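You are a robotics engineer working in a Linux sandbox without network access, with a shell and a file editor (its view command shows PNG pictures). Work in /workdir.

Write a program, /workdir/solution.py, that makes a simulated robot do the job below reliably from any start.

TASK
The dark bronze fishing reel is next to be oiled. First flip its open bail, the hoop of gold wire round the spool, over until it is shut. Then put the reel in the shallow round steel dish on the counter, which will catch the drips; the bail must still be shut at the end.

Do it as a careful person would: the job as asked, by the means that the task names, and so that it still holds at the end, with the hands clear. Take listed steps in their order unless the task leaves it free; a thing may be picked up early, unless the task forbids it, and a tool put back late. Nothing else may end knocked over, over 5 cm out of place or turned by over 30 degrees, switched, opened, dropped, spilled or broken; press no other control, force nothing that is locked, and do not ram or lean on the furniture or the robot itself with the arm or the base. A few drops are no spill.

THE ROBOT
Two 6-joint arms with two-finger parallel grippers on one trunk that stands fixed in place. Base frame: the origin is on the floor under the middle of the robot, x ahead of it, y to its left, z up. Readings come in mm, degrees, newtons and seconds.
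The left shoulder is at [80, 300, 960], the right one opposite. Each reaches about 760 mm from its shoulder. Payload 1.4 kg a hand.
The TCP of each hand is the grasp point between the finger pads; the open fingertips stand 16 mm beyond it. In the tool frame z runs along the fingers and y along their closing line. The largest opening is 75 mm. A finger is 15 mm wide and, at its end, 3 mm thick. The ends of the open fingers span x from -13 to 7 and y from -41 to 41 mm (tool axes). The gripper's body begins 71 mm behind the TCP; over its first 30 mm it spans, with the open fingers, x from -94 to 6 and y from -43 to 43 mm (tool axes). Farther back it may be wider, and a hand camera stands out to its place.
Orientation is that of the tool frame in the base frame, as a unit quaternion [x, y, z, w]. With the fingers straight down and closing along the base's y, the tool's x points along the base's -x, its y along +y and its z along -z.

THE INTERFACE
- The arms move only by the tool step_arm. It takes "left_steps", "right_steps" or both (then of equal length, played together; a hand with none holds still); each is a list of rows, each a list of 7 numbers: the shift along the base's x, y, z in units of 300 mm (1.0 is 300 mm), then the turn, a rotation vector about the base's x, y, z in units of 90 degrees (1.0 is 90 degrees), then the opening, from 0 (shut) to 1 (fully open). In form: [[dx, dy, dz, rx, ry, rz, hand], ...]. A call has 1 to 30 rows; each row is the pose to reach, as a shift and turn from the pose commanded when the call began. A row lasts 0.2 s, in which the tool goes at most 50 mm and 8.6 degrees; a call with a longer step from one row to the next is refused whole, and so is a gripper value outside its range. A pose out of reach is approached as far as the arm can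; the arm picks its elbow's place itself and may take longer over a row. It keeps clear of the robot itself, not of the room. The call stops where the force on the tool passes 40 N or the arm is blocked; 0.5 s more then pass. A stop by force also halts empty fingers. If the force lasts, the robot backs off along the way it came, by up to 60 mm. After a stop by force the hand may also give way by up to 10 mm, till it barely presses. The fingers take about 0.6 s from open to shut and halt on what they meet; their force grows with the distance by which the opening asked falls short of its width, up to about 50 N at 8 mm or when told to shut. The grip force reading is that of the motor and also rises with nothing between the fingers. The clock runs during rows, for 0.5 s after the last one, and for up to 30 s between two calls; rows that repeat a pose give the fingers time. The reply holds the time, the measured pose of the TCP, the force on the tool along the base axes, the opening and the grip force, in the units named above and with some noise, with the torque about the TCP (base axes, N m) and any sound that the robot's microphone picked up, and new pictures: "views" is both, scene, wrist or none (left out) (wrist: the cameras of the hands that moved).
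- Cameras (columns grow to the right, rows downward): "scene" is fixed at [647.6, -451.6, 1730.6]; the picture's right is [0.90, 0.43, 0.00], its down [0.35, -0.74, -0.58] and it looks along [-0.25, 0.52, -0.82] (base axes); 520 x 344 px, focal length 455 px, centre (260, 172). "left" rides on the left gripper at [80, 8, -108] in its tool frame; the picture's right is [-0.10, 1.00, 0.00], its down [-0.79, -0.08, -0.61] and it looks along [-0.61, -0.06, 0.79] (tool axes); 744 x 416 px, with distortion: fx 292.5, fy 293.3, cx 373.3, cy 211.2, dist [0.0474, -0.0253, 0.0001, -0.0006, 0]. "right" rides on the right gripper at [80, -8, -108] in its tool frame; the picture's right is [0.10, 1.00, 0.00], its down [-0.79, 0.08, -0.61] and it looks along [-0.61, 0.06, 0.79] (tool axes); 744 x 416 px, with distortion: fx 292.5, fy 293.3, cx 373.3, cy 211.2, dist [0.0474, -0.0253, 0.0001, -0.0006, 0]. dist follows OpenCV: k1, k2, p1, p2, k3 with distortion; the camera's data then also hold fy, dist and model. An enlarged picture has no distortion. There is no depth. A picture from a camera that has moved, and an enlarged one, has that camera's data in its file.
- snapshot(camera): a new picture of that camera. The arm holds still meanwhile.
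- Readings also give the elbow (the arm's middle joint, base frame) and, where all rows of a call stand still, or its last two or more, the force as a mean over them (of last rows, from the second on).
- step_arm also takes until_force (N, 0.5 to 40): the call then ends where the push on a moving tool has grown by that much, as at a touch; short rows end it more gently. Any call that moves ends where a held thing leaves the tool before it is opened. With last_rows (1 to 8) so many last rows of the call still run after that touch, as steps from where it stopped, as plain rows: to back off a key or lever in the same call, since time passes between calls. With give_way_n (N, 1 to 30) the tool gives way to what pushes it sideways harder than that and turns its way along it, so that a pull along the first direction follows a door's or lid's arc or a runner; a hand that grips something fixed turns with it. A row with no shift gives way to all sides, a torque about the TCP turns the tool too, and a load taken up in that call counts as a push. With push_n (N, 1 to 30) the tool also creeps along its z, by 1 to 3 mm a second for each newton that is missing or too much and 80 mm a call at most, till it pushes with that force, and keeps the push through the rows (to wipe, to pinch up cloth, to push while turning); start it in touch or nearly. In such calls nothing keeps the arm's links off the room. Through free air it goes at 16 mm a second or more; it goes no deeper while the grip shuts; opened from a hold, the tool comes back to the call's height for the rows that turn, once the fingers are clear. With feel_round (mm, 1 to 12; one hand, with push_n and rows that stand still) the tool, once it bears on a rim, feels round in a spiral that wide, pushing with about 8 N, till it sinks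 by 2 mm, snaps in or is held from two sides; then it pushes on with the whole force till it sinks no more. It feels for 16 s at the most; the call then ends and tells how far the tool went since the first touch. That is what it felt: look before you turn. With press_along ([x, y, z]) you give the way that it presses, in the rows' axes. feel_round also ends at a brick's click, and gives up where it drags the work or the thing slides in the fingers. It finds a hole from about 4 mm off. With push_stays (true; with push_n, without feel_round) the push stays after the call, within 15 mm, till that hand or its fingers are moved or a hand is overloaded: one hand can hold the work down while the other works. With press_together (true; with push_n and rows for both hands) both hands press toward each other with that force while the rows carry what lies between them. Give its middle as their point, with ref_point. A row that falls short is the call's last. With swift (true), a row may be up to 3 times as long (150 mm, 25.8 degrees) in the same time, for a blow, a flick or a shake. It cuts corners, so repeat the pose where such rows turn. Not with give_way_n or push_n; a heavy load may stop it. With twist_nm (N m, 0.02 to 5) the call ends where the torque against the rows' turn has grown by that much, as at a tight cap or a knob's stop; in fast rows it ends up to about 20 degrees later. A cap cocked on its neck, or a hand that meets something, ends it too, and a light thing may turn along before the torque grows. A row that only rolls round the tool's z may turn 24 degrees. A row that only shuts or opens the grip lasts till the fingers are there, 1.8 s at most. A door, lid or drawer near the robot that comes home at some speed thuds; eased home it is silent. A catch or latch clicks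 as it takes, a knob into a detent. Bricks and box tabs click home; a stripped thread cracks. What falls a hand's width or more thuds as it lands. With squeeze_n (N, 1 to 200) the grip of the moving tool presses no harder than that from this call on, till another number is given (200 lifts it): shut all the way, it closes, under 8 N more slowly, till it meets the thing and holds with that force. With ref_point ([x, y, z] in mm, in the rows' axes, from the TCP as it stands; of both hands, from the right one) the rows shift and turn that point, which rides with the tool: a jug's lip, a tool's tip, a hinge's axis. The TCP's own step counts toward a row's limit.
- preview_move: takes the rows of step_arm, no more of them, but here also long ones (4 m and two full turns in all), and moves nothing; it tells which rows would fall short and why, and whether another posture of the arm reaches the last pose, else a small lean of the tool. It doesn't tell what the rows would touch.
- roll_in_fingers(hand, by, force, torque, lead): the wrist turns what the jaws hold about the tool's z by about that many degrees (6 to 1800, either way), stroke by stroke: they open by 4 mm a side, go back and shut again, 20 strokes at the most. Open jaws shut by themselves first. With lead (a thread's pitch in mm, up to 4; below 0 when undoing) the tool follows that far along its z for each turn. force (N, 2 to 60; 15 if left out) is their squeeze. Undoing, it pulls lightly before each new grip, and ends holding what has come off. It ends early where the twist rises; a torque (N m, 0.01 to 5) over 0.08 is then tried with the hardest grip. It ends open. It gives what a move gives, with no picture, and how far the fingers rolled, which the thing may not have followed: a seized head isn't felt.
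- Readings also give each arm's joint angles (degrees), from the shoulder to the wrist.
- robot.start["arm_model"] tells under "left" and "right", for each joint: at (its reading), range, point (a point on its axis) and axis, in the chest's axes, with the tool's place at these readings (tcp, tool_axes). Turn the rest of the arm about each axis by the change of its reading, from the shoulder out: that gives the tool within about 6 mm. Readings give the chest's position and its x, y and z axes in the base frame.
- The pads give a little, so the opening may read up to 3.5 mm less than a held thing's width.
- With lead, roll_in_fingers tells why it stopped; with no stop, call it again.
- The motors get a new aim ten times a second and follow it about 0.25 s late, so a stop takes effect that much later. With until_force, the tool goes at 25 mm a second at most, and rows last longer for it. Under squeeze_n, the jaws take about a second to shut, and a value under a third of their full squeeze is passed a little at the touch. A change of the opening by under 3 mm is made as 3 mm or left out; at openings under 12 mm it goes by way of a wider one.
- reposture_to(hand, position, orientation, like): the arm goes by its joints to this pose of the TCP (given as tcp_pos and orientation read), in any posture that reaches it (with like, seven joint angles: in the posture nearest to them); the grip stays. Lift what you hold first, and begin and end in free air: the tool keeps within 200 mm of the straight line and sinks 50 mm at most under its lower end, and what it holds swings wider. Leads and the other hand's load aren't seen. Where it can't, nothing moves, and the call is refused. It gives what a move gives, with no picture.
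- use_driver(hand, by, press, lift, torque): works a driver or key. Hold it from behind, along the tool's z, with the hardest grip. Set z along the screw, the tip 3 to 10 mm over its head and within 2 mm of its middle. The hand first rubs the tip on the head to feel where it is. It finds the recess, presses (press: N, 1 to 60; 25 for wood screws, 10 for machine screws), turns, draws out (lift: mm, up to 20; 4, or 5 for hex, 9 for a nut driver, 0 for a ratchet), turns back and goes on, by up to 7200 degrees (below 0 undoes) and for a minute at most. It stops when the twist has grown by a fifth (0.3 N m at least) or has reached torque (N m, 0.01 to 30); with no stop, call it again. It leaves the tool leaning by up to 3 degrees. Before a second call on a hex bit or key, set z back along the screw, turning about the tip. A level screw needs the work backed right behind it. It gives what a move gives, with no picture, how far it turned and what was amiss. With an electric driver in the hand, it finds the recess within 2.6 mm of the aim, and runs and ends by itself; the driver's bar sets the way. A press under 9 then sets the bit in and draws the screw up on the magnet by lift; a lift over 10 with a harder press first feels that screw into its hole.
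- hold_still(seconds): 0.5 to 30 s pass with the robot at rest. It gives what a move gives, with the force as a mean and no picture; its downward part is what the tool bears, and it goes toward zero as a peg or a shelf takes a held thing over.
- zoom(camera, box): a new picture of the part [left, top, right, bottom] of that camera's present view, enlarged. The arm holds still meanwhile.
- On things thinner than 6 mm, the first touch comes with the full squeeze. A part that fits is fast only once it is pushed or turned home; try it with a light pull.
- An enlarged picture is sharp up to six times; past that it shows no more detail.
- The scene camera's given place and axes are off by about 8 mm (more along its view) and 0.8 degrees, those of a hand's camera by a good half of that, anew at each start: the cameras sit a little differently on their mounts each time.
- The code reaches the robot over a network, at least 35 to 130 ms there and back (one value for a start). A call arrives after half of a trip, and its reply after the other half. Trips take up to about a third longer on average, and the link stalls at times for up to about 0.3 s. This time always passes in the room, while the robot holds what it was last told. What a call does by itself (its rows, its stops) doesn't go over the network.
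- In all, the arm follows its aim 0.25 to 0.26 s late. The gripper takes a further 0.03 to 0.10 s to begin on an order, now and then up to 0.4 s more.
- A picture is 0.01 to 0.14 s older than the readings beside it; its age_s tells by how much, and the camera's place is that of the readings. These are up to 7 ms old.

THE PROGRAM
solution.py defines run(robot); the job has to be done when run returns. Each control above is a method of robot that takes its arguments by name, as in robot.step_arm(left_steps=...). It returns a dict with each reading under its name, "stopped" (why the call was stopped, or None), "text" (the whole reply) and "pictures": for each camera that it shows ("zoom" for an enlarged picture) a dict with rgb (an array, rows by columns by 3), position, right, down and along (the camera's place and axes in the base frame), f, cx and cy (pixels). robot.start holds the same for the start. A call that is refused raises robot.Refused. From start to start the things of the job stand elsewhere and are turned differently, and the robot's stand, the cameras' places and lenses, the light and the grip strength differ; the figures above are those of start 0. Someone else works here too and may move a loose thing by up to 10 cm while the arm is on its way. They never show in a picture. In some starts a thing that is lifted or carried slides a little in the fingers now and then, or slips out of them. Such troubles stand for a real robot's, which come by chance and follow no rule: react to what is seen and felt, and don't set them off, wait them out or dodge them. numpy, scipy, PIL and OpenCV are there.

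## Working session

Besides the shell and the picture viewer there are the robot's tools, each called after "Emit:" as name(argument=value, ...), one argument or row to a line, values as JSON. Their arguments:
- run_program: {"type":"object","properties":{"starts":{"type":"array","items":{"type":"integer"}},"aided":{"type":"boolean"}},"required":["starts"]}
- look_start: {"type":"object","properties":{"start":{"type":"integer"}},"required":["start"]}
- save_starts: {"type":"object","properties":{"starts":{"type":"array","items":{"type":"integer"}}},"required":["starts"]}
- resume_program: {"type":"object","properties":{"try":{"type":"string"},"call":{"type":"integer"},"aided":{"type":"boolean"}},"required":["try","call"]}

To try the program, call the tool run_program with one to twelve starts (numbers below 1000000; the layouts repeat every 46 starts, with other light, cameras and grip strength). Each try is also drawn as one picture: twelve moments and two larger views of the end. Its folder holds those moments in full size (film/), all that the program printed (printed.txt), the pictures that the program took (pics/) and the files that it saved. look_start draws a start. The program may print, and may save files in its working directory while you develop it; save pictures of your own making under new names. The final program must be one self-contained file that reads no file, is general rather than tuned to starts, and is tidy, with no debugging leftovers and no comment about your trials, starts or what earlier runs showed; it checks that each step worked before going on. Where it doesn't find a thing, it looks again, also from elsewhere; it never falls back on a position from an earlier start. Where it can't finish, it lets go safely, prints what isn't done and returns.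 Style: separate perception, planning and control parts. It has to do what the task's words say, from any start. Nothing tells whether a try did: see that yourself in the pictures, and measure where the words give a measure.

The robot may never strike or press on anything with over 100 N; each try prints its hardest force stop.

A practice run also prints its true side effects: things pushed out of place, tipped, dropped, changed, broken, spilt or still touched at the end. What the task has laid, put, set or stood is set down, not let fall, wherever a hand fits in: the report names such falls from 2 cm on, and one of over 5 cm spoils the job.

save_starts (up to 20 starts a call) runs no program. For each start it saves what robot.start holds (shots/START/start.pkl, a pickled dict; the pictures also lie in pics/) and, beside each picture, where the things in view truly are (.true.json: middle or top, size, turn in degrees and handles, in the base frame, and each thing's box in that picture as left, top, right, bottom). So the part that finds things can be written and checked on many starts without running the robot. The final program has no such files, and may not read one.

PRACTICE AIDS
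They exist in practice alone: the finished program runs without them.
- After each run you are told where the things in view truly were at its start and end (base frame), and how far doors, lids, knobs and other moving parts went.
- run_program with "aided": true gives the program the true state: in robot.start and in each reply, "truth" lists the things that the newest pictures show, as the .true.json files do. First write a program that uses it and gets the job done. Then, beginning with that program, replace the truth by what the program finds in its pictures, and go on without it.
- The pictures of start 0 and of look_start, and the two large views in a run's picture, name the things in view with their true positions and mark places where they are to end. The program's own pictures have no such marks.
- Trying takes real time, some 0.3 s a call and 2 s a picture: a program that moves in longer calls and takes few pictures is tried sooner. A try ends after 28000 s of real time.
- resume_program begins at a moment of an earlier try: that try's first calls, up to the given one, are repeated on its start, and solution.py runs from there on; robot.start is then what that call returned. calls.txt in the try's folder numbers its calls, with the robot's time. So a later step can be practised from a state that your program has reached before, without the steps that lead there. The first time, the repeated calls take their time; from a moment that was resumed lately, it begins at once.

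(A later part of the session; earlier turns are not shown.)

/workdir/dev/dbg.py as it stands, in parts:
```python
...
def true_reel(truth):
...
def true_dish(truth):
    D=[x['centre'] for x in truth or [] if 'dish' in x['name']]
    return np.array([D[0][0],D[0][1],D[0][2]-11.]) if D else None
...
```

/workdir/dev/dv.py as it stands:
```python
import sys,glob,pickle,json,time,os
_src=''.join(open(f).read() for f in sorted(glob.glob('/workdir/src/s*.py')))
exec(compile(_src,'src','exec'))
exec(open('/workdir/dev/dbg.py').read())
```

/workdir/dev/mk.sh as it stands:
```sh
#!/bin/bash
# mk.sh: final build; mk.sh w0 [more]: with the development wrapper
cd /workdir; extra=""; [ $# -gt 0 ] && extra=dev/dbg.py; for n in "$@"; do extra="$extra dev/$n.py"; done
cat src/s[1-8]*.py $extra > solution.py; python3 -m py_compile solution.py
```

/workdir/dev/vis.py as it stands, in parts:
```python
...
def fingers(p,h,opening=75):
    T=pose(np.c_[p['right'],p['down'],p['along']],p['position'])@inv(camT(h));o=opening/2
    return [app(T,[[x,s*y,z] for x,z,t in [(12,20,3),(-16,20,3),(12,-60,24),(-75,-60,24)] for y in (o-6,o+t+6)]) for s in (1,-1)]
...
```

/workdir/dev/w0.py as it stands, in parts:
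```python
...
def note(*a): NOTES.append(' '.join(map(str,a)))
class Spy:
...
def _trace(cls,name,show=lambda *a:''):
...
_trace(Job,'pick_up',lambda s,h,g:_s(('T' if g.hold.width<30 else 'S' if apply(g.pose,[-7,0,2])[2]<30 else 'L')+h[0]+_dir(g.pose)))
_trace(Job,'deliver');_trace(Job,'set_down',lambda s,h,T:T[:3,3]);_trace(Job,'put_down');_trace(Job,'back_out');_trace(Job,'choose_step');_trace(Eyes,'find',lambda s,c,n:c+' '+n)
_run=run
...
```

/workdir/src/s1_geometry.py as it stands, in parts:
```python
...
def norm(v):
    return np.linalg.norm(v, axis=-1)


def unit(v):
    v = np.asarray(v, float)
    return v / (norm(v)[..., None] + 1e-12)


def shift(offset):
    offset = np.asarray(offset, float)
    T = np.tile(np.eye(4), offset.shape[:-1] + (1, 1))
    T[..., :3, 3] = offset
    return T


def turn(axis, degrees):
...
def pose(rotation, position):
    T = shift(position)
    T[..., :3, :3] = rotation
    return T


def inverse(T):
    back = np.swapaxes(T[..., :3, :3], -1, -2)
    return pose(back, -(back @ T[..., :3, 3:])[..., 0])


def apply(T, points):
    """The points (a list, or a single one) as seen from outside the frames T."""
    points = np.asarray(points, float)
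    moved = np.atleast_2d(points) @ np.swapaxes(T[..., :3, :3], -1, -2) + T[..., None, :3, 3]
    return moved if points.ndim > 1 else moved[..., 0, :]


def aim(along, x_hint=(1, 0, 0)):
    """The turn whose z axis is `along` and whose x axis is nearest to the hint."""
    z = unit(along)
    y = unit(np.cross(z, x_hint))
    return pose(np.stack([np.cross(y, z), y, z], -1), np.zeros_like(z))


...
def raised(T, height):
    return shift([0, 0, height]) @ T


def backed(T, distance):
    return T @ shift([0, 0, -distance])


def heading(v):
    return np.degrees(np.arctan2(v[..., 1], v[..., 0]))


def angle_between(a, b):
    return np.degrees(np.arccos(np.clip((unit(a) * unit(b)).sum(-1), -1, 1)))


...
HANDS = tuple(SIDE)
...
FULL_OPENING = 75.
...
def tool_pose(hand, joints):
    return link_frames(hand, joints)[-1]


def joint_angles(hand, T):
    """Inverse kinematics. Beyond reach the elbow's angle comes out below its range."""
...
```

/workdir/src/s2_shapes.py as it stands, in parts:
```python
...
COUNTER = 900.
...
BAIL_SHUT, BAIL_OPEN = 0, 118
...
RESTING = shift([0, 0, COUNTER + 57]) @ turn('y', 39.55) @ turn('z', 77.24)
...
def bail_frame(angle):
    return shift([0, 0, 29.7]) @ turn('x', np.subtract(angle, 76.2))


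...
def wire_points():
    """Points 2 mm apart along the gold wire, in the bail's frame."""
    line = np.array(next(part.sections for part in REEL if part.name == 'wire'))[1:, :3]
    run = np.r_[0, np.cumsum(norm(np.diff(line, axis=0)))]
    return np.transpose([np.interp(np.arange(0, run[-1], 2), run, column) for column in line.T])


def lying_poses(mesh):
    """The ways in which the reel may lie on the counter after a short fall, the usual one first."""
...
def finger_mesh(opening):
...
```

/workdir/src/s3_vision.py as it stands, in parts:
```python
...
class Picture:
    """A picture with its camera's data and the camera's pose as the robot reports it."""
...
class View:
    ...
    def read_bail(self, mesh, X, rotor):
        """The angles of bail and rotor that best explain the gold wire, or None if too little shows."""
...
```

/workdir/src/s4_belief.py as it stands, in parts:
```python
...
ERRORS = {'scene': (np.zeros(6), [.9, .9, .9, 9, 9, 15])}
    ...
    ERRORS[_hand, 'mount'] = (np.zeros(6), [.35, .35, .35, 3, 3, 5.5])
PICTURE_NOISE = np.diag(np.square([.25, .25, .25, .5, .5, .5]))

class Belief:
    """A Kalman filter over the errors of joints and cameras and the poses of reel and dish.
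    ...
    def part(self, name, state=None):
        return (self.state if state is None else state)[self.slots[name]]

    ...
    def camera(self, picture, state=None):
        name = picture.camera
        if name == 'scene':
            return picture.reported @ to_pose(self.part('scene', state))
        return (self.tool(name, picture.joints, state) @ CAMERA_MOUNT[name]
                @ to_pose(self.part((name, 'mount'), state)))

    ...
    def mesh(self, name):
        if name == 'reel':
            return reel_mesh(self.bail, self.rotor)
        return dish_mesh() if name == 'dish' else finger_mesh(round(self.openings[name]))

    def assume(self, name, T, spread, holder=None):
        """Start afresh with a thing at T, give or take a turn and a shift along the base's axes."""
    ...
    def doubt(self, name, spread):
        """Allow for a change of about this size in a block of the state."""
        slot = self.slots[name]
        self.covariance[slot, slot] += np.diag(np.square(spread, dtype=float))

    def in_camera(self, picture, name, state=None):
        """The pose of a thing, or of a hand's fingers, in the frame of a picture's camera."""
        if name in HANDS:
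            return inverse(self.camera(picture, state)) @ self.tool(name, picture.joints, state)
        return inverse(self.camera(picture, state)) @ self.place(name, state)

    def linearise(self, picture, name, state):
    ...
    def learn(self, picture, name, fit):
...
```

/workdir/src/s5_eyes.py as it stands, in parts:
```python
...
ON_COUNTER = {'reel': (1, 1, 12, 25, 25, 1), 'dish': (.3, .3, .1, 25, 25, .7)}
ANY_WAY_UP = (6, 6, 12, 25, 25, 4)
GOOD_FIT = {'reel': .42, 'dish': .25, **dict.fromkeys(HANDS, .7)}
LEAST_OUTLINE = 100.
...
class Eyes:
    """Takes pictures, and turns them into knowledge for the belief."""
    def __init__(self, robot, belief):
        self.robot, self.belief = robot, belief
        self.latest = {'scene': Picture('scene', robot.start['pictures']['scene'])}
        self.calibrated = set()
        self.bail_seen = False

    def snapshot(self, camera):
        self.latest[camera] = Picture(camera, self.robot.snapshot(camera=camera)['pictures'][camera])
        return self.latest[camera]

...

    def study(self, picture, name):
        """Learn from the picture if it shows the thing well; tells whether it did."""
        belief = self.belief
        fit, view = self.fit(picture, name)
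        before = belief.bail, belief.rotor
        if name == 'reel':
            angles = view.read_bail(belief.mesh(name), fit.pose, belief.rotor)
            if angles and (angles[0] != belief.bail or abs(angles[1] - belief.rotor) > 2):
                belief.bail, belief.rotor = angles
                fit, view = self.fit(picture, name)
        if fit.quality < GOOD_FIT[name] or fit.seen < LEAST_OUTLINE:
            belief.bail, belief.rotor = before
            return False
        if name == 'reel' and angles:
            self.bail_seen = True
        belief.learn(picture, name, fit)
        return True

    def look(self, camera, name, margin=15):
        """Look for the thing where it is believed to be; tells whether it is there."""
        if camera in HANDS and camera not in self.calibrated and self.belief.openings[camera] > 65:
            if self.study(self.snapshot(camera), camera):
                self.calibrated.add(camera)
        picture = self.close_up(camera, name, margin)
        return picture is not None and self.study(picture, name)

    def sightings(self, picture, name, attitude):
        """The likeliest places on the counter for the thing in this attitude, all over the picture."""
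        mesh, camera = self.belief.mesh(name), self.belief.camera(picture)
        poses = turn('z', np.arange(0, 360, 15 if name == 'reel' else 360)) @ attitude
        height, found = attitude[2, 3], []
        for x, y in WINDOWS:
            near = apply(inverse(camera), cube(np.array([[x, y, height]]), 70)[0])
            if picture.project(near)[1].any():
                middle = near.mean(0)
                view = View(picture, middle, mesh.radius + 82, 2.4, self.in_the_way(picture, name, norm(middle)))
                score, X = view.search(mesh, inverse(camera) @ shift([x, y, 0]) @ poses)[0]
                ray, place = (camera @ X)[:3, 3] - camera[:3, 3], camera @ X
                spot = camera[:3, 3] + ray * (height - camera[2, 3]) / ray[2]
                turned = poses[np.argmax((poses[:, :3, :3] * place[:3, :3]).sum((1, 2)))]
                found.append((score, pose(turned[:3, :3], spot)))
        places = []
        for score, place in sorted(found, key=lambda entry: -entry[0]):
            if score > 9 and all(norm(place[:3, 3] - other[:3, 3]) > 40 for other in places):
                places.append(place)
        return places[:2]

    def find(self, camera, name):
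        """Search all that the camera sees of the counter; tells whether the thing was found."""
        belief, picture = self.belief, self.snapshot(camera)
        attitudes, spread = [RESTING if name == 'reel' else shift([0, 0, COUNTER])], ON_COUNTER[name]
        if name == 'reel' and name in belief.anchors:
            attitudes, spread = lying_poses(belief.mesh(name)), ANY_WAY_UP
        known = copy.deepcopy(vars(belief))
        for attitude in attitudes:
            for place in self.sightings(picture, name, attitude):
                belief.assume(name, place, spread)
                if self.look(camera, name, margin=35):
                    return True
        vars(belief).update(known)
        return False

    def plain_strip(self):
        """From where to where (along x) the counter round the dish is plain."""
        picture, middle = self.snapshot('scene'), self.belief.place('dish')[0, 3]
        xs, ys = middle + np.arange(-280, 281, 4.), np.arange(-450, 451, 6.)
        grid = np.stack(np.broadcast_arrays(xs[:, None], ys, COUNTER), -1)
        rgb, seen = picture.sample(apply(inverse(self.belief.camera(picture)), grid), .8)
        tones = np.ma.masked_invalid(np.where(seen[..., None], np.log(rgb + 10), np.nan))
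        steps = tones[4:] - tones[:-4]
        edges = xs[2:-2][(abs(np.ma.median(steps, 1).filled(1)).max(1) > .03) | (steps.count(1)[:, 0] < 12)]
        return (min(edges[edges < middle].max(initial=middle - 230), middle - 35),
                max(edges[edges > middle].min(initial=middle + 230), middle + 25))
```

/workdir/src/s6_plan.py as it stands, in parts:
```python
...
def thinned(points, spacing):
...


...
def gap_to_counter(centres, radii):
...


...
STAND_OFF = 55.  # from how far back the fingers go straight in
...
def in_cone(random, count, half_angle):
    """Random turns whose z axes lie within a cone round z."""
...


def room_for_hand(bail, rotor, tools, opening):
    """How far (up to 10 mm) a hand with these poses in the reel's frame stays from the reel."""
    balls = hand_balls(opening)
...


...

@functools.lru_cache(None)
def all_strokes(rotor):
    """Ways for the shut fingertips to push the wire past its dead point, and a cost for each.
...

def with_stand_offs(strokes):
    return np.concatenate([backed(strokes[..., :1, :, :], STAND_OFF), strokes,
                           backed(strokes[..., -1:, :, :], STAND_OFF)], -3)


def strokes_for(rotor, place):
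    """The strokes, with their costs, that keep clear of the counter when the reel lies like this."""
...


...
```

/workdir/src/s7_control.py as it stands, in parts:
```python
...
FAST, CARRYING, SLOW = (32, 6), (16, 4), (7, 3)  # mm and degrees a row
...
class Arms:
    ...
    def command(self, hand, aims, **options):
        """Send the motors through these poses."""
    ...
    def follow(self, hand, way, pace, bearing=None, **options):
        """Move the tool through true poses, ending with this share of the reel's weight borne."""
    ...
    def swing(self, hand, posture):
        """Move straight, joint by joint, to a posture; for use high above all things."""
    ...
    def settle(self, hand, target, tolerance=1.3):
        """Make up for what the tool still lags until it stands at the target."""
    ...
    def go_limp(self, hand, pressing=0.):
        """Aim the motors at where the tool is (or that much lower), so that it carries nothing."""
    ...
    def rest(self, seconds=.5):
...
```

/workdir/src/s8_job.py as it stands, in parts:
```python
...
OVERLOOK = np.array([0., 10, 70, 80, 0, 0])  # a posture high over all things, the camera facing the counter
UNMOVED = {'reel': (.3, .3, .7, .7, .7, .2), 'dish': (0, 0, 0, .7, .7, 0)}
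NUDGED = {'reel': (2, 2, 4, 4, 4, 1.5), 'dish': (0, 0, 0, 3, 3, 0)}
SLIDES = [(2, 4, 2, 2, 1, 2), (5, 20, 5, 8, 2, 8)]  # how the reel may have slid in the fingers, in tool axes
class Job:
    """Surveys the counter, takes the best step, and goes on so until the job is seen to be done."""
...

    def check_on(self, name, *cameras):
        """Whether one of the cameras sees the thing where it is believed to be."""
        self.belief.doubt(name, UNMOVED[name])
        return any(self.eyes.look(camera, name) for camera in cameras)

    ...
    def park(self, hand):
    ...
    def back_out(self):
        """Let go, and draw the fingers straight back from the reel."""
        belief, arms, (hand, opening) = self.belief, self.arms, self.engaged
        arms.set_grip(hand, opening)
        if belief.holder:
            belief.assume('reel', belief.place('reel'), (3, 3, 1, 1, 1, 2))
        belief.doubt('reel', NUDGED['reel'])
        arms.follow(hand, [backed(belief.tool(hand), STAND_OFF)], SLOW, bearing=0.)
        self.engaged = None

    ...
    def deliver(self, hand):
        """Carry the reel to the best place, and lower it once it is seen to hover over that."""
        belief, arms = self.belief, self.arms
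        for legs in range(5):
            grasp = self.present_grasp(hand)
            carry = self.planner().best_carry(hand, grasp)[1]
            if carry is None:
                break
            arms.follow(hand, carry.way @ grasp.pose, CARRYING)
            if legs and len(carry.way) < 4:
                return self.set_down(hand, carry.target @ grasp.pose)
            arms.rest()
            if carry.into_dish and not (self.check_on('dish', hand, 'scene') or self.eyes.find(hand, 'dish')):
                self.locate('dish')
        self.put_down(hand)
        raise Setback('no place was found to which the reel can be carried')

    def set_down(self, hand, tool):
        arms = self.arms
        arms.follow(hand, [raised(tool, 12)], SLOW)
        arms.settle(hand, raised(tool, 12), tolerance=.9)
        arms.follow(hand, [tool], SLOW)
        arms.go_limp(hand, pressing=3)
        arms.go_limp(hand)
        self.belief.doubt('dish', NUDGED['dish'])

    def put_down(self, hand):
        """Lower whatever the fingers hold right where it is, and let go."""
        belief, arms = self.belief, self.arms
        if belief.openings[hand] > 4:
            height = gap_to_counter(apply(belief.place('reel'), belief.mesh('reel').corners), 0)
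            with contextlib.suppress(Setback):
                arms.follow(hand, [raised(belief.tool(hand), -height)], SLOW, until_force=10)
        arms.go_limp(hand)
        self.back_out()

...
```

View /workdir/runs/018_start5/fits0.png

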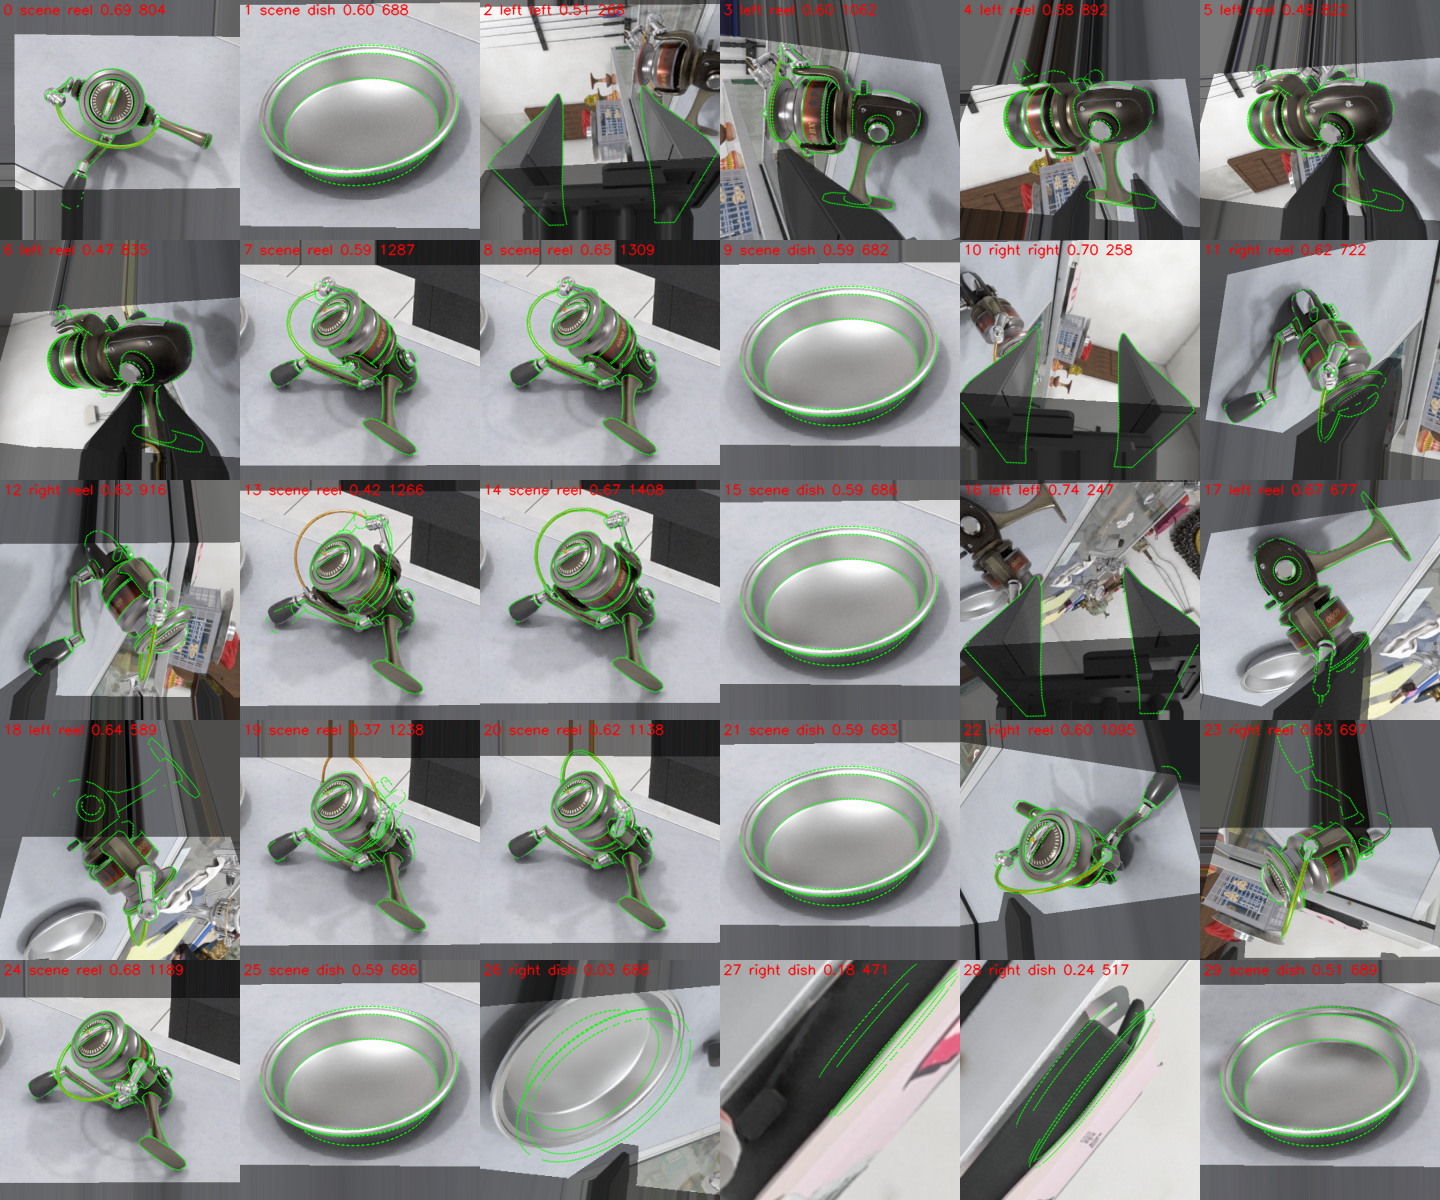

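```bash
cd /workdir; cut -c1-150 runs/018_start28/notes.txt | grep '#'; cat > dev/t12.py <<'E'
exec(open('/workdir/dev/dv.py').read())
S=set()
for f in glob.glob('/workdir/shots/*/pics/*scene*.true.json'):
    d=json.load(open(f));t=d if isinstance(d,list) else d['things']
    S|={str(x.get('size')) for x in t if 'dish' in x['name']}
print(S)
class R: start={'pictures':{'scene':None}}
for run in sys.argv[1:]:
    L=pickle.load(open(f'/workdir/runs/{run}/log.pkl','rb'))
    for i,(cam,data,name,bd,truth) in enumerate(L):
        if cam!='scene': continue
        b=Belief();b.__dict__.update(bd);e=Eyes.__new__(Eyes);e.belief=b;p=Picture(cam,data)
        T=true_reel(truth) if name=='reel' else shift(true_dish(truth))
        if T is None: continue
        fit,v=e.fit(p,name);c=b.mesh(name).centre
        a=apply(fit.pose,c);t=apply(inverse(p.reported)@T,c)
        print(i,name,'%.2f'%fit.quality,'meas',a,'nominal',t,'range diff %.1f'%(norm(a)-norm(t)),'sd',np.sqrt(np.diag(np.linalg.inv(fit.information+np.eye(6)*1e-4)))[3:])
E
python3 dev/t12.py 018_start5 018_start28
```

```text
   #0 c8 scene reel 0.67 1258 ok bail 118 0 d [-0.1 -0.   3.4 -5.6  8.7  0.1] 
   #1 c10 scene dish 0.45 711 ok  d [-0.1 -0.1 -0.  -6.9 21.1  0.4] err [-6.9 32.   0.4]
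   #2 c15 right right 0.78 257 ok  d  
   #3 c16 right reel 0.60 1140 ok bail 118 0 d [ -0.1   0.2   0.3  -5.3 -11.2  -0. ] err [ 1.   0.3  0.5 -9.  10.8 -0.8] 118.0 -1.7
   #4 c19 right reel 0.57 1106 ok bail 118 0 d [-0.4  0.5 -0.  -1.  -4.  -0. ] err [  0.6   0.9   0.5 -10.    6.8  -0.9] 118.0 -1.7
   #5 c33 scene reel 0.66 1160 ok bail 0 0 d [ 0.2 -0.3  0.4  0.4  0.6 -1. ] 
   #6 c34 scene dish 0.47 709 ok  d [ 0.1  0.  -0.  -0.9  2.   0.2] err [-15.6  19.    0.7]
   #7 c37 right dish 0.52 548 ok  d [ -0.2  -0.1  -0.   -4.8 -12.6  -0. ] err [-20.4   6.3   0.7]
   #8 c40 right reel 0.62 1150 ok bail 0 0 d [-0.6  0.4  0.1 -2.2  3.   2.2] err [  0.1   1.   -0.6 -15.7  -0.4  -0.5] -0.0 -2.8
   #9 c43 right reel 0.61 1109 ok bail 0 0 d [-0.1  0.1  0.1 -0.6  0.6 -0.1] err [ -0.    1.1  -0.4 -16.4   0.2  -0.6] -0.0 -2.8
   #10 c53 right reel 0.60 1091 ok bail 0 0 d [ 0.1 -0.  -0.   0.6  0.8  0.5] err [  0.3   0.9  -0.1 -15.7   0.2   2.2] -0.0 -2.5
   #11 c56 right dish 0.38 264 ok  d [ 0.   0.  -0.   0.6 -0.7 -0. ] err [-19.9   4.    0.6]
   #12 c58 right reel 0.57 1066 ok bail 0 0 d [-0.   0.  -0.  -0.1 -0.1  0.1] err [  0.4   1.6  -0.3 -15.3   2.9   1.5] -0.0 -2.8
   #13 c70 scene reel 0.64 1125 ok bail 0 0 d [ 0.9  0.9  0.2 -0.4 -1.1 -3.4] err [  0.4   1.1  -0.5 -17.1   2.8  -2.5] -0.0 -1.9
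   #14 c71 scene dish 0.54 441 ok  d [ 0.  -0.   0.  -1.4  2.3  0. ] err [-19.8   7.2   0.7]
{'[124.0, 121.0, 23.0]'}
0 reel 0.69 meas [ 90.7 198.5 735.3] nominal [ 86.3 214.9 727. ] range diff 3.9 sd [0.5 0.3 2.8]
1 dish 0.60 meas [-151.    81.9  945.3] nominal [-162.3  100.2  955.8] range diff -13.9 sd [3.  2.7 3.3]
7 reel 0.59 meas [ 22.1 105.7 865.9] nominal [ 16.  123.7 858.6] range diff 5.0 sd [1.3 1.  1.3]
8 reel 0.65 meas [ 22.1 106.1 867.3] nominal [ 16.  123.7 858.6] range diff 6.5 sd [1.3 0.9 1.3]
9 dish 0.59 meas [-150.9   81.9  944.5] nominal [-162.3  100.2  955.8] range diff -14.7 sd [3.  2.8 3.4]
13 reel 0.42 meas [ 23.8 109.  864.3] nominal [ 17.4 126.  853.4] range diff 8.6 sd [1.8 1.1 2.1]
14 reel 0.67 meas [ 23.7 109.6 864.5] nominal [ 17.4 126.  853.4] range diff 8.9 sd [1.1 0.7 1.2]
15 dish 0.59 meas [-150.8   81.9  943.8] nominal [-162.3  100.2  955.8] range diff -15.3 sd [2.9 2.8 3.3]
19 reel 0.37 meas [ 26.2 110.  860.2] nominal [ 19.  128.3 847.8] range diff 9.9 sd [1.8 1.2 2.3]
20 reel 0.62 meas [ 25.  111.8 859.5] nominal [ 19.  128.3 847.8] range diff 9.4 sd [1.6 0.8 1.8]
21 dish 0.59 meas [-151.1   82.1  946. ] nominal [-162.3  100.2  955.8] range diff -13.1 sd [3.  2.8 3.4]
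24 reel 0.68 meas [ 25.  111.8 857.8] nominal [ 19.  128.3 847.8] range diff 7.7 sd [1.4 0.8 1.6]
25 dish 0.59 meas [-151.    82.   945.4] nominal [-162.3  100.2  955.8] range diff -13.8 sd [3.  2.8 3.4]
29 dish 0.51 meas [-151.1   82.   944.6] nominal [-162.3  100.2  955.8] range diff -14.5 sd [3.  2.9 3.4]
35 reel 0.64 meas [ 25.8  94.6 846.8] nominal [ 20.  111.8 838.8] range diff 6.1 sd [1.5 0.8 1.9]
37 dish 0.57 meas [-150.9   81.9  943.6] nominal [-162.3  100.2  955.8] range diff -15.6 sd [2.9 2.9 3.4]
40 reel 0.64 meas [-167.4   23.4  906.7] nominal [-175.2   39.8  897. ] range diff 7.4 sd [1.9 1.5 1.5]
42 dish 0.53 meas [-150.6   81.8  943.5] nominal [-162.3  100.2  955.8] range diff -15.7 sd [4.1 3.6 4.6]
1 dish 0.45 meas [ -29.  -109.9 1083.6] nominal [ -22.6 -109.9 1116.2] range diff -32.3 sd [1.7 3.5 4.1]
6 dish 0.47 meas [ -29.  -109.6 1082.2] nominal [ -22.6 -109.9 1116.2] range diff -33.7 sd [1.7 3.5 4.1]
13 reel 0.64 meas [  -9.4 -138.3 1064.7] nominal [  -2.1 -136.9 1087.9] range diff -22.8 sd [2.6 1.7 1. ]
14 dish 0.54 meas [ -28.8 -109.6 1086.9] nominal [ -21.6 -109.6 1115.9] range diff -28.7 sd [3.4 5.9 7.8]
```

```bash
cd /workdir; cat > dev/t13.py <<'E'
exec(open('/workdir/dev/dv.py').read())
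m=finger_mesh(0);q=m.corners[m.faces];u=np.linspace(0,1,14)[:,None,None,None];v=np.linspace(0,1,14)[:,None,None]
P=((q[:,0]*(1-u)+q[:,1]*u)*(1-v)+(q[:,3]*(1-u)+q[:,2]*u)*v).reshape(-1,3);P=P[P[:,2]>-42];FT=cKDTree(thinned(P,.7))
Wp=wire_points();Wp=np.concatenate([Wp,(Wp[1:]+Wp[:-1])/2])
def ratios(stroke,rotor):
    out=[]
    for k in (1,2,3):
        T=inverse(stroke[k])
        g=lambda b,r:FT.query(apply(T@turn('z',-r)@bail_frame(b),Wp))
        b=20
        while g(b+1,rotor)[0].min()>3 and b<130: b+=1
        db=g(b-2,rotor)[0].min()-g(b+1,rotor)[0].min();dr=g(b,rotor+1.5)[0].min()-g(b,rotor-1.5)[0].min()
        out.append((b,round(-dr/db,2),round(Wp[g(b,rotor)[0].argmin(),0])))
    return out
def _dir(T): d=-(RESTING@T)[:3,2];return (int(heading(d)),int(np.degrees(np.arcsin(d[2]))))
if __name__=='__main__':
  for rotor,want in ((4,(-58,17)),(84,(-177,41)),(148,(-78,23)),(0,(-33,20)),(0,(-1,11)),(0,(64,15)),(0,(26,13)),(0,(-23,1)),(0,(-13,15))):
    S,c=all_strokes(rotor)
    for s,cc in zip(S,c):
        if _dir(s[0])==want: print(rotor,want,round(cc,2),'touch',apply(inverse(turn('z',-rotor)@bail_frame(52)),apply(s[4],[-2,0,8])),ratios(s,rotor))
E
python3 dev/t13.py
```

```text
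4 (-58, 17) 0.81 touch [-28.7  -0.   47.8] [(107, np.float64(-0.54), -32), (85, np.float64(-0.77), -34), (63, np.float64(-0.75), -34)]
84 (-177, 41) 1.69 touch [-33.6   0.   44.3] [(107, np.float64(-0.46), -26), (86, np.float64(-0.58), -26), (63, np.float64(-1.01), -38)]
148 (-78, 23) 1.06 touch [16.4 -0.  52.6] [(105, np.float64(0.4), 23), (83, np.float64(0.43), 22), (62, np.float64(0.39), 21)]
0 (-33, 20) 0.5 touch [-8.8  0.  56. ] [(105, np.float64(-0.07), -4), (85, np.float64(-0.05), -3), (64, np.float64(-0.05), -3)]
0 (-1, 11) 0.68 touch [ 9.  -0.  55.4] [(105, np.float64(0.05), 3), (85, np.float64(0.06), 3), (64, np.float64(0.1), 3)]
0 (64, 15) 2.23 touch [31.   0.  42.4] [(103, np.float64(0.77), 36), (81, np.float64(0.92), 35), (59, np.float64(0.83), 34)]
0 (26, 13) 0.93 touch [12.8 -0.  54.3] [(103, np.float64(0.28), 16), (82, np.float64(0.31), 16), (61, np.float64(0.3), 16)]
0 (26, 13) 0.66 touch [12.8  0.  54.3] [(106, np.float64(0.15), 11), (85, np.float64(0.36), 19), (64, np.float64(0.36), 18)]
0 (-23, 1) 0.62 touch [-10.8  -0.   55.7] [(106, np.float64(-0.07), -5), (85, np.float64(-0.37), -22), (64, np.float64(-0.39), -21)]
0 (-13, 15) 0.67 touch [ 9.  -0.  55.4] [(105, np.float64(-0.06), -3), (85, np.float64(-0.09), -7), (64, np.float64(0.17), 16)]
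```

```bash
cd /workdir; python3 - <<'E'
s=open('src/s6_plan.py').read()
old=s[s.index("@functools.lru_cache(None)\ndef all_strokes"):s.index("def with_stand_offs")]
new='''def rotor_load(tools, angles):
    """The torque on the rotor for each unit of torque on the bail when the shut fingers push the wire.

    Above zero the rotor bears on its anti-reverse catch; below, it would spin away from the fingers.
    """
    quads = finger_mesh(0).corners[finger_mesh(0).faces]
    shares = np.linspace(0, 1, 14)
    blend = np.array([[(1 - u) * (1 - v), u * (1 - v), u * v, (1 - u) * v] for u in shares for v in shares])
    skin = (blend @ quads).reshape(-1, 3)
    wire = apply(inverse(tools) @ bail_frame(angles - 13), wire_points())
    distances, nearest = cKDTree(skin).query(wire, distance_upper_bound=20)
    rows, closest = np.arange(len(wire)), distances.argmin(1)
    contact = apply(tools @ shift(wire[rows, closest]), np.zeros(3))
    push = contact - apply(tools @ shift(skin[nearest[rows, closest]]), np.zeros(3))
    return np.cross(contact, push)[:, 2] / np.cross(push, contact - bail_frame(0)[:3, 3])[:, 0]


@functools.lru_cache(None)
def all_strokes(rotor):
    """Ways for the shut fingertips to push the wire past its dead point, and a cost for each.

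    A way is five tool poses in the reel's frame, from behind the open wire to the stroke's end.
    """
    count, random = 9000, np.random.default_rng(0)
    touch = random.choice(wire_points()[abs(wire_points()[:, 0] - 12) < 23], count)
    inward = -unit(touch * [1.3, 0, 1])
    angles = np.linspace(BAIL_OPEN + np.degrees(17 / touch[:, 2]), 52, 5).T
    rolled = 90 + random.uniform(0, 1, (count, 1)) * (angles - 90)
    tools = bail_frame(rolled) @ (aim(inward) @ in_cone(random, count, 60))[:, None]
    tools[..., :3, 3] = (bail_frame(angles) @ shift(touch)[:, None])[..., :3, 3]
    slant = angle_between(tools[..., :3, 2], (bail_frame(angles)[..., :3, :3] @ inward[:, None, :, None])[..., 0])
    tools, slant = tools @ shift([2, 0, -8]), slant[:, 1:].max(1)
    load = np.min([rotor_load(tools[:, stage], angles[:, stage]) for stage in (1, 2, 3)], 0)
    tools, gaps, keep = turn('z', -rotor) @ tools, np.full(count, 10.), np.flatnonzero((slant < 60) & (load > -.05))
    for bail, stage, back in [(BAIL_OPEN, 0, 0), (BAIL_SHUT, 4, 0), (25, 4, 0), (30, 3, 0), (50, 2, 0), (60, 1, 0),
                              (BAIL_OPEN, 0, 20), (BAIL_SHUT, 4, 20), (BAIL_OPEN, 0, STAND_OFF),
                              (BAIL_SHUT, 4, STAND_OFF)]:
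        opening = FULL_OPENING if back == STAND_OFF else 0
        gaps[keep] = np.minimum(gaps[keep], room_for_hand(bail, rotor, backed(tools[keep, stage], back), opening))
        keep = keep[gaps[keep] > 4]
    cost = (slant / 45) ** 2 + (touch[:, 0] / 35) ** 2 + (10 - gaps) / 4 + (np.maximum(0, .2 - load) / .15) ** 2
    return tools[keep], cost[keep]


'''
s=s.replace(old,new)
open('src/s6_plan.py','w').write(s)
E
cat > dev/t14.py <<'E'
exec(open('/workdir/dev/t13.py').read().split("if __name__")[0])
t=time.time();S,c=strokes_for(0,RESTING);print(len(S),time.time()-t)
D=np.array([_dir(s[0]) for s in S])
for a in range(-90,120,10):
    k=np.flatnonzero((D[:,0]>=a)&(D[:,0]<a+10))
    if len(k): i=k[c[k].argmin()];print(a,len(k),D[i],round(c[i],2),apply(inverse(bail_frame(52)),apply(S[i][4],[-2,0,8]))[0].round(),[(float(r[1]),r[2]) for r in ratios(S[i],0)])
E
python3 dev/t14.py
```

```text
817 23.491007089614868
-70 5 [-65   5] 1.91 3.0 [(0.15, 11), (0.2, 11), (0.22, 12)]
-60 10 [-53  20] 2.17 3.0 [(0.15, 10), (0.15, 11), (0.19, 11)]
-50 31 [-41   5] 0.86 -3.0 [(0.02, -4), (0.05, 7), (0.06, 7)]
-40 27 [-33   7] 0.66 7.0 [(0.18, 11), (0.31, 16), (0.29, 16)]
-30 51 [-30  11] 0.98 7.0 [(0.18, 12), (0.26, 14), (0.26, 15)]
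-20 69 [-16  22] 0.7 7.0 [(0.14, 11), (0.28, 14), (0.3, 16)]
-10 91 [-7  5] 0.73 9.0 [(0.25, 15), (0.3, 16), (0.26, 16)]
0 108 [ 9 17] 0.72 13.0 [(0.14, 11), (0.17, 10), (0.19, 10)]
10 100 [15  5] 0.29 16.0 [(0.19, 11), (0.45, 23), (0.44, 22)]
20 88 [22  6] 0.47 5.0 [(0.18, 12), (0.21, 12), (0.21, 11)]
30 74 [35  0] 1.04 1.0 [(0.18, 10), (0.19, 10), (0.16, 9)]
40 72 [41  6] 1.2 18.0 [(0.43, 24), (0.45, 23), (0.4, 22)]
50 51 [55  2] 1.3 22.0 [(0.52, 28), (0.58, 27), (0.56, 27)]
60 29 [67  8] 2.04 27.0 [(0.73, 34), (0.77, 32), (0.69, 31)]
70 10 [71 13] 2.53 34.0 [(0.65, 35), (1.17, 38), (1.15, 37)]
80 1 [82 13] 3.2 31.0 [(0.73, 35), (1.02, 37), (0.91, 35)]
```

```bash
cd /workdir; python3 - <<'E'
s=open('src/s6_plan.py').read()
old=s[s.index("def rotor_load"):s.index("def with_stand_offs")]
new='''def rotor_load(tools, angles):
    """The torque on the rotor for each unit of torque on the bail when the shut fingers push the wire.

    Above zero the rotor bears on its anti-reverse catch; below, it would spin away from the fingers.
    """
    shares = np.linspace(0, 1, 14)
    blend = np.array([[(1 - u) * (1 - v), u * (1 - v), u * v, (1 - u) * v] for u in shares for v in shares])
    skin = thinned((blend @ finger_mesh(0).corners[finger_mesh(0).faces]).reshape(-1, 3), .7)
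    wire = apply(inverse(tools) @ bail_frame(angles - 13), wire_points())
    distances, nearest = cKDTree(skin).query(wire, distance_upper_bound=16)
    closest = np.arange(len(wire)), distances.argmin(1)
    contact, finger = ((tools @ shift(point))[:, :3, 3] for point in (wire[closest], skin[nearest[closest]]))
    push = contact - finger
    return np.cross(contact, push)[:, 2] / np.cross(push, contact - bail_frame(0)[:3, 3])[:, 0]


@functools.lru_cache(None)
def wire_pushes():
    """Ways for the shut fingertips to push the wire past its dead point, and a cost for each.

    A way is five tool poses in the rotor's frame, from behind the open wire to the stroke's end.
    """
    count, random = 8000, np.random.default_rng(0)
    touch = random.choice(wire_points()[abs(wire_points()[:, 0] - 14) < 21], count)
    inward = -unit(touch * [1.3, 0, 1])
    angles = np.linspace(BAIL_OPEN + np.degrees(17 / touch[:, 2]), 52, 5).T
    rolled = 90 + random.uniform(0, 1, (count, 1)) * (angles - 90)
    tools = bail_frame(rolled) @ (aim(inward) @ in_cone(random, count, 60))[:, None]
    tools[..., :3, 3] = (bail_frame(angles) @ shift(touch)[:, None])[..., :3, 3]
    slant = angle_between(tools[..., :3, 2], (bail_frame(angles)[..., :3, :3] @ inward[:, None, :, None])[..., 0])
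    tools, slant = tools @ shift([2, 0, -8]), slant[:, 1:].max(1)
    tools, slant, angles, touch = (values[slant < 60] for values in (tools, slant, angles, touch))
    load = np.min([rotor_load(tools[:, stage], angles[:, stage]) for stage in (1, 2, 3)], 0)
    costs = (slant / 45) ** 2 + (touch[:, 0] / 35) ** 2 + (np.maximum(0, .2 - load) / .15) ** 2
    return tools[load > 0], costs[load > 0]


@functools.lru_cache(None)
def all_strokes(rotor):
    """The pushes, in the reel's frame, in which the hand touches nothing but the wire."""
    tools, costs = wire_pushes()
    tools, gaps, keep = turn('z', -rotor) @ tools, np.full(len(tools), 10.), np.arange(len(tools))
    for bail, stage, back in [(BAIL_OPEN, 0, 0), (BAIL_SHUT, 4, 0), (25, 4, 0), (30, 3, 0), (50, 2, 0), (60, 1, 0),
                              (BAIL_OPEN, 0, 20), (BAIL_SHUT, 4, 20), (BAIL_OPEN, 0, STAND_OFF),
                              (BAIL_SHUT, 4, STAND_OFF)]:
        opening = FULL_OPENING if back == STAND_OFF else 0
        gaps[keep] = np.minimum(gaps[keep], room_for_hand(bail, rotor, backed(tools[keep, stage], back), opening))
        keep = keep[gaps[keep] > 4]
    return tools[keep], (costs + (10 - gaps) / 4)[keep]


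'''
s=s.replace(old,new)
open('src/s6_plan.py','w').write(s)

s=open('src/s4_belief.py').read()
s=s.replace('''PICTURE_NOISE = np.diag(np.square([.25, .25, .25, .5, .5, .5]))''','''for _camera in ('scene', *HANDS):
    ERRORS[_camera, 'reel'] = (np.zeros(1), [.8])  # per cent by which a camera misjudges the distance
    ERRORS[_camera, 'dish'] = (np.zeros(1), [1.5])
PICTURE_NOISE = np.diag(np.square([.5, .5, .5, .6, .6, .6]))''')
s=s.replace('''        return inverse(self.camera(picture, state)) @ self.place(name, state)
''','''        X = inverse(self.camera(picture, state)) @ self.place(name, state)
        return shift(X[:3, 3] * self.part((picture.camera, name), state) / 100) @ X
''')
open('src/s4_belief.py','w').write(s)

s=open('src/s5_eyes.py').read()
s=s.replace("**dict.fromkeys(HANDS, .7)}","**dict.fromkeys(HANDS, .6)}")
s=s.replace('''        self.calibrated = set()
''','''        self.finger_looks = dict.fromkeys(HANDS, 0)
''')
s=s.replace('''        if camera in HANDS and camera not in self.calibrated and self.belief.openings[camera] > 65:
            if self.study(self.snapshot(camera), camera):
                self.calibrated.add(camera)
''','''        if camera in HANDS and self.finger_looks[camera] < 2 and self.belief.openings[camera] > 65:
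            self.finger_looks[camera] += self.study(self.snapshot(camera), camera)
''')
s=s.replace('''                found.append((score, pose(turned[:3, :3], spot)))
''','''                if abs(spot[:2] - [x, y]).max() < 130:
                    found.append((score, pose(turned[:3, :3], spot)))
''')
old=s[s.index("    def find(self, camera, name):"):s.index("    def plain_strip")]
new='''    def candidates(self, camera, name):
        """Poses worth a close look: where the thing last was, then its likenesses all over the counter."""
        belief, attitudes = self.belief, [RESTING if name == 'reel' else shift([0, 0, COUNTER])]
        if name in belief.anchors:
            yield belief.place(name)
            if name == 'reel':
                attitudes = lying_poses(belief.mesh(name))
        picture = self.snapshot(camera)
        for attitude in attitudes:
            yield from self.sightings(picture, name, attitude)

    def find(self, camera, name):
        """Search all that the camera sees of the counter; tells whether the thing was found."""
        belief, known = self.belief, copy.deepcopy(vars(self.belief))
        for place in self.candidates(camera, name):
            upright = name == 'dish' or angle_between(place[2, :3], RESTING[2, :3]) < 1
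            belief.assume(name, place, ON_COUNTER[name] if upright else ANY_WAY_UP)
            if self.look(camera, name, margin=35):
                return True
            vars(belief).update(copy.deepcopy(known))
        return False

'''
s=s.replace(old,new)
open('src/s5_eyes.py','w').write(s)
E
python3 dev/t14.py | head -3;(python3 dev/p1.py "range(0,46,2)" > /tmp/pa.txt 2>&1 &); python3 dev/p1.py "range(1,46,2)" > /tmp/pb.txt 2>&1; sleep 8; cat /tmp/pa.txt /tmp/pb.txt | sort -n | awk '{print}' | sed 's/->dish//' | grep -E " -?[0-9]+,-?[0-9]+,-[0-9]+ |STUCK"
```

```text
691 14.18730902671814
-80 1 [-72  12] 4.33 -3.0 [(0.04, 4), (0.09, 5), (0.1, 6)]
-60 5 [-51  14] 2.4 5.0 [(0.16, 9), (0.18, 10), (0.17, 10)]
0 551,26,-26 14.8 Sr(-97,25)->539,100,-90 | 7.3 Fr(-50,1) | 5.6 Lr(-64,40) 22s
2 436,65,-85 7.3 Fr(-5,27) | 5.9 Lr(-64,40) 3s
3 464,-10,-63 7.8 Fr(-41,11) | 5.5 Lr(-64,40) 2s
8 534,-24,-134 6.4 Fr(9,18) | 5.6 Lr(0,50) 3s
14 562,65,-141 6.3 Fr(9,18) | 5.5 Ll(-64,40) 3s
15 556,118,-79 8.1 Fr(-40,11) | 5.9 Lr(-78,30) 2s
16 616,13,-2 16.2 Tr(179,17)->532,-50,59 | 7.1 Fl(49,6) | 5.8 Ll(55,31) 5s
20 650,164,-89 11.9 Fl(-72,12) | 7.6 Ll(-64,18) 2s
22 660,107,-41 22.9 Tl(179,17)->643,50,-45 | 15.7 Sr(-97,25)->693,-300,-135 | 7.2 Fr(-50,1) | 5.4 Lr(-64,40) 6s
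26 619,152,-20 16.2 Tl(179,17)->433,100,-59 | 7.7 Fr(-41,11) | 5.7 Lr(-64,40) 4s
27 684,172,-39 22.9 Tl(179,17)->626,200,-45 | 15.1 Sl(-97,25)->626,0,-105 | 7.2 Fr(-50,1) | 5.5 Lr(-64,40) 6s
28 460,20,-131 6.6 Fr(9,18) | 5.7 Lr(0,50) 3s
30 553,163,-167 6.3 Fl(-7,6) | 5.6 Ll(-64,40) 3s
32 587,125,-50 13.8 Sl(-97,25)->551,200,-120 | 6.6 Fr(0,13) | 5.5 Ll(-64,40) 4s
33 529,87,-90 7.6 Fr(-14,17) | 5.6 Lr(-64,40) 2s
34 538,12,-109 7.1 Fr(-5,10) | 5.9 Lr(-64,40) 3s
35 639,203,-27 16.3 Tl(179,17)->420,100,-59 | 7.5 Fr(-41,11) | 5.6 Lr(-64,40) 5s
37 651,170,-46 18.7 Tl(-164,15)->583,50,-90 | 7.4 Fr(-50,1) | 5.9 Lr(-64,40) 4s
38 572,-7,-95 7.5 Fr(-41,11) | 5.6 Lr(-64,40) 3s
40 420,121,-140 6.2 Fr(-2,13) | 5.9 Lr(0,50) 3s
44 643,109,-36 16.2 Tl(179,17)->416,100,-59 | 7.1 Fr(-50,1) | 5.5 Lr(-64,40) 5s
45 620,166,-100 9.3 Fr(-40,11) | 6.9 Lr(-64,18) 2s
```

View /workdir/runs/018_start5/fits1.png

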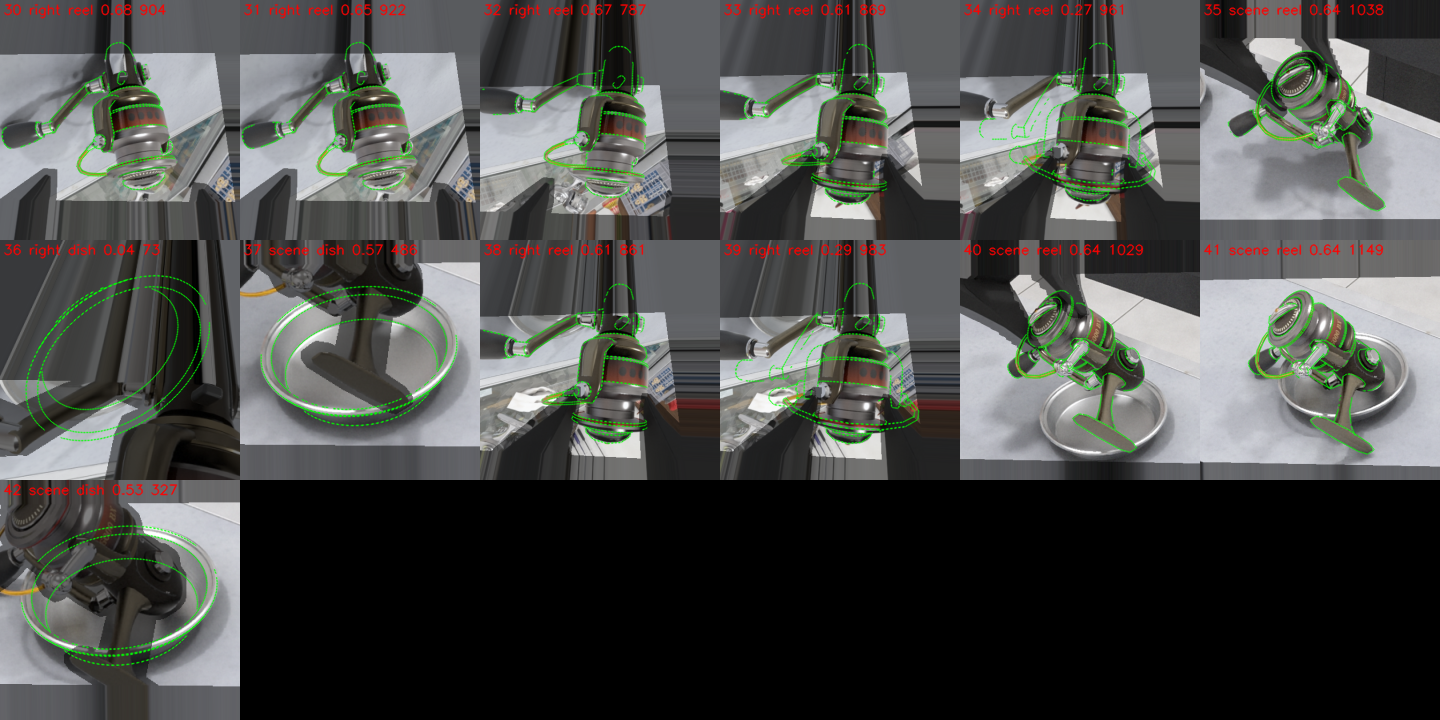

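```bash
cd /workdir; python3 - <<'E'
s=open('src/s5_eyes.py').read()
old=s[s.index("    def study(self"):s.index("    def look(self")]
new='''    def study(self, picture, name):
        """Learn from the picture if it shows the thing well; tells whether it did."""
        belief = self.belief
        fit, view = self.fit(picture, name)
        angles = name == 'reel' and view.read_bail(belief.mesh(name), fit.pose, belief.rotor)
        if angles and (angles[0] != belief.bail or abs(angles[1] - belief.rotor) > 2):
            before, (belief.bail, belief.rotor) = (belief.bail, belief.rotor), angles
            other, _ = self.fit(picture, name)
            if other.quality > max(fit.quality - .02, GOOD_FIT[name]):
                fit = other
            else:
                belief.bail, belief.rotor = before
        if fit.quality < GOOD_FIT[name] or fit.seen < LEAST_OUTLINE:
            return False
        if angles and angles[0] == belief.bail and abs(angles[1] - belief.rotor) < 12:
            self.bail_seen = True
        belief.learn(picture, name, fit)
        return True

'''
s=s.replace(old,new)
open('src/s5_eyes.py','w').write(s)

s=open('src/s8_job.py').read()
s=s.replace("return self.set_down(hand, carry.target @ grasp.pose)","return self.set_down(hand, grasp, carry)")
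old=s[s.index("    def set_down"):s.index("    def put_down")]
new='''    def set_down(self, hand, grasp, carry):
        belief, arms, tool = self.belief, self.arms, carry.target @ grasp.pose
        arms.follow(hand, [raised(tool, 12)], SLOW)
        arms.settle(hand, raised(tool, 12), tolerance=.9)
        arms.follow(hand, [tool], SLOW)
        arms.go_limp(hand, pressing=3)
        arms.go_limp(hand)
        belief.assume('reel', carry.target, (3, 3, 4, 7, 7, 2) if carry.into_dish else (1, 1, 4, 7, 7, 1))
        belief.doubt('dish', NUDGED['dish'])

'''
s=s.replace(old,new)
s=s.replace('''        if belief.holder:
            belief.assume('reel', belief.place('reel'), (3, 3, 1, 1, 1, 2))
        belief.doubt('reel', NUDGED['reel'])
''','''        belief.doubt('reel', NUDGED['reel'])
''')
s=s.replace('''        arms.go_limp(hand)
        self.back_out()
''','''        arms.go_limp(hand)
        belief.assume('reel', raised(belief.place('reel'), -self.height_of_reel()), ANY_WAY_UP)
''')
s=s.replace('''            height = gap_to_counter(apply(belief.place('reel'), belief.mesh('reel').corners), 0)
            with contextlib.suppress(Setback):
                arms.follow(hand, [raised(belief.tool(hand), -height)], SLOW, until_force=10)''','''            with contextlib.suppress(Setback):
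                arms.follow(hand, [raised(belief.tool(hand), -self.height_of_reel())], SLOW, until_force=10)''')
s=s.replace('''    def check_on(self''','''    def height_of_reel(self):
        return gap_to_counter(apply(self.belief.place('reel'), self.belief.mesh('reel').corners), 0)

    def check_on(self''')
s=s.replace("NUDGED = {'reel': (2, 2, 4, 4, 4, 1.5)","NUDGED = {'reel': (1, 1, 4, 4, 4, .7)")
s=s.replace('"""Lower whatever the fingers hold right where it is, and let go."""','"""Lower whatever the fingers still hold right where it is, ready to let go."""')
open('src/s8_job.py','w').write(s)
s=open('dev/w0.py').read()
s=s.replace("_trace(Job,'set_down',lambda s,h,T:T[:3,3])","_trace(Job,'set_down',lambda s,h,g,c:c.target[:3,3])")
open('dev/w0.py','w').write(s)
E
cat > dev/x3.py <<'E'

def run(robot):
    r=Spy(robot);j=Job(r);a,b=j.arms,j.belief;h='right'
    for k in HANDS: j.park(k)
    def offset(tag):
        o=[]
        for sg in (1,-1):
            q=joint_angles(h,a.commands[h]);a.command(h,tool_pose(h,np.linspace(q,q+sg*5,6)));a.command(h,tool_pose(h,np.linspace(q+sg*5,q,6)));a.rest();o.append(b.joints[h]-q)
        print(tag,'offset',np.round(np.mean(o,0),2).tolist(),'lag',np.round((o[0]-o[1])/2,2).tolist())
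    a.swing(h,OVERLOOK);offset('start')
    T=shift([450,-330,960])@turn('y',170);a.follow(h,[T],FAST)
    try: a.follow(h,[raised(T,-70)],SLOW,until_force=10)
    except Setback as e: print(e,b.tool(h)[:3,3]);print(CALLS[-1][2]['text'][:300])
    a.follow(h,[T],SLOW);a.swing(h,OVERLOOK);offset('until_force')
    o=r.hold_still(seconds=.5);o=r.reposture_to(hand=h,position=o[h+'_tcp_pos'],orientation=o[h+'_orientation'],like=o[h+'_joint angles']);a.commands[h]=tool_pose(h,b.joints[h]);q=b.joints[h];a.note(o);print(o['t'],b.joints[h]-q,o['text'][:200]);offset('reposture')
    a.swing(h,np.array([0,30,50,80,0,0]))
    try: a.command(h,[shift([120,0,0])@a.commands[h]])
    except Setback as e: print(e)
    a.swing(h,OVERLOOK);offset('reach')
E
dev/mk.sh w0 x3
```

```text
(no output)
```

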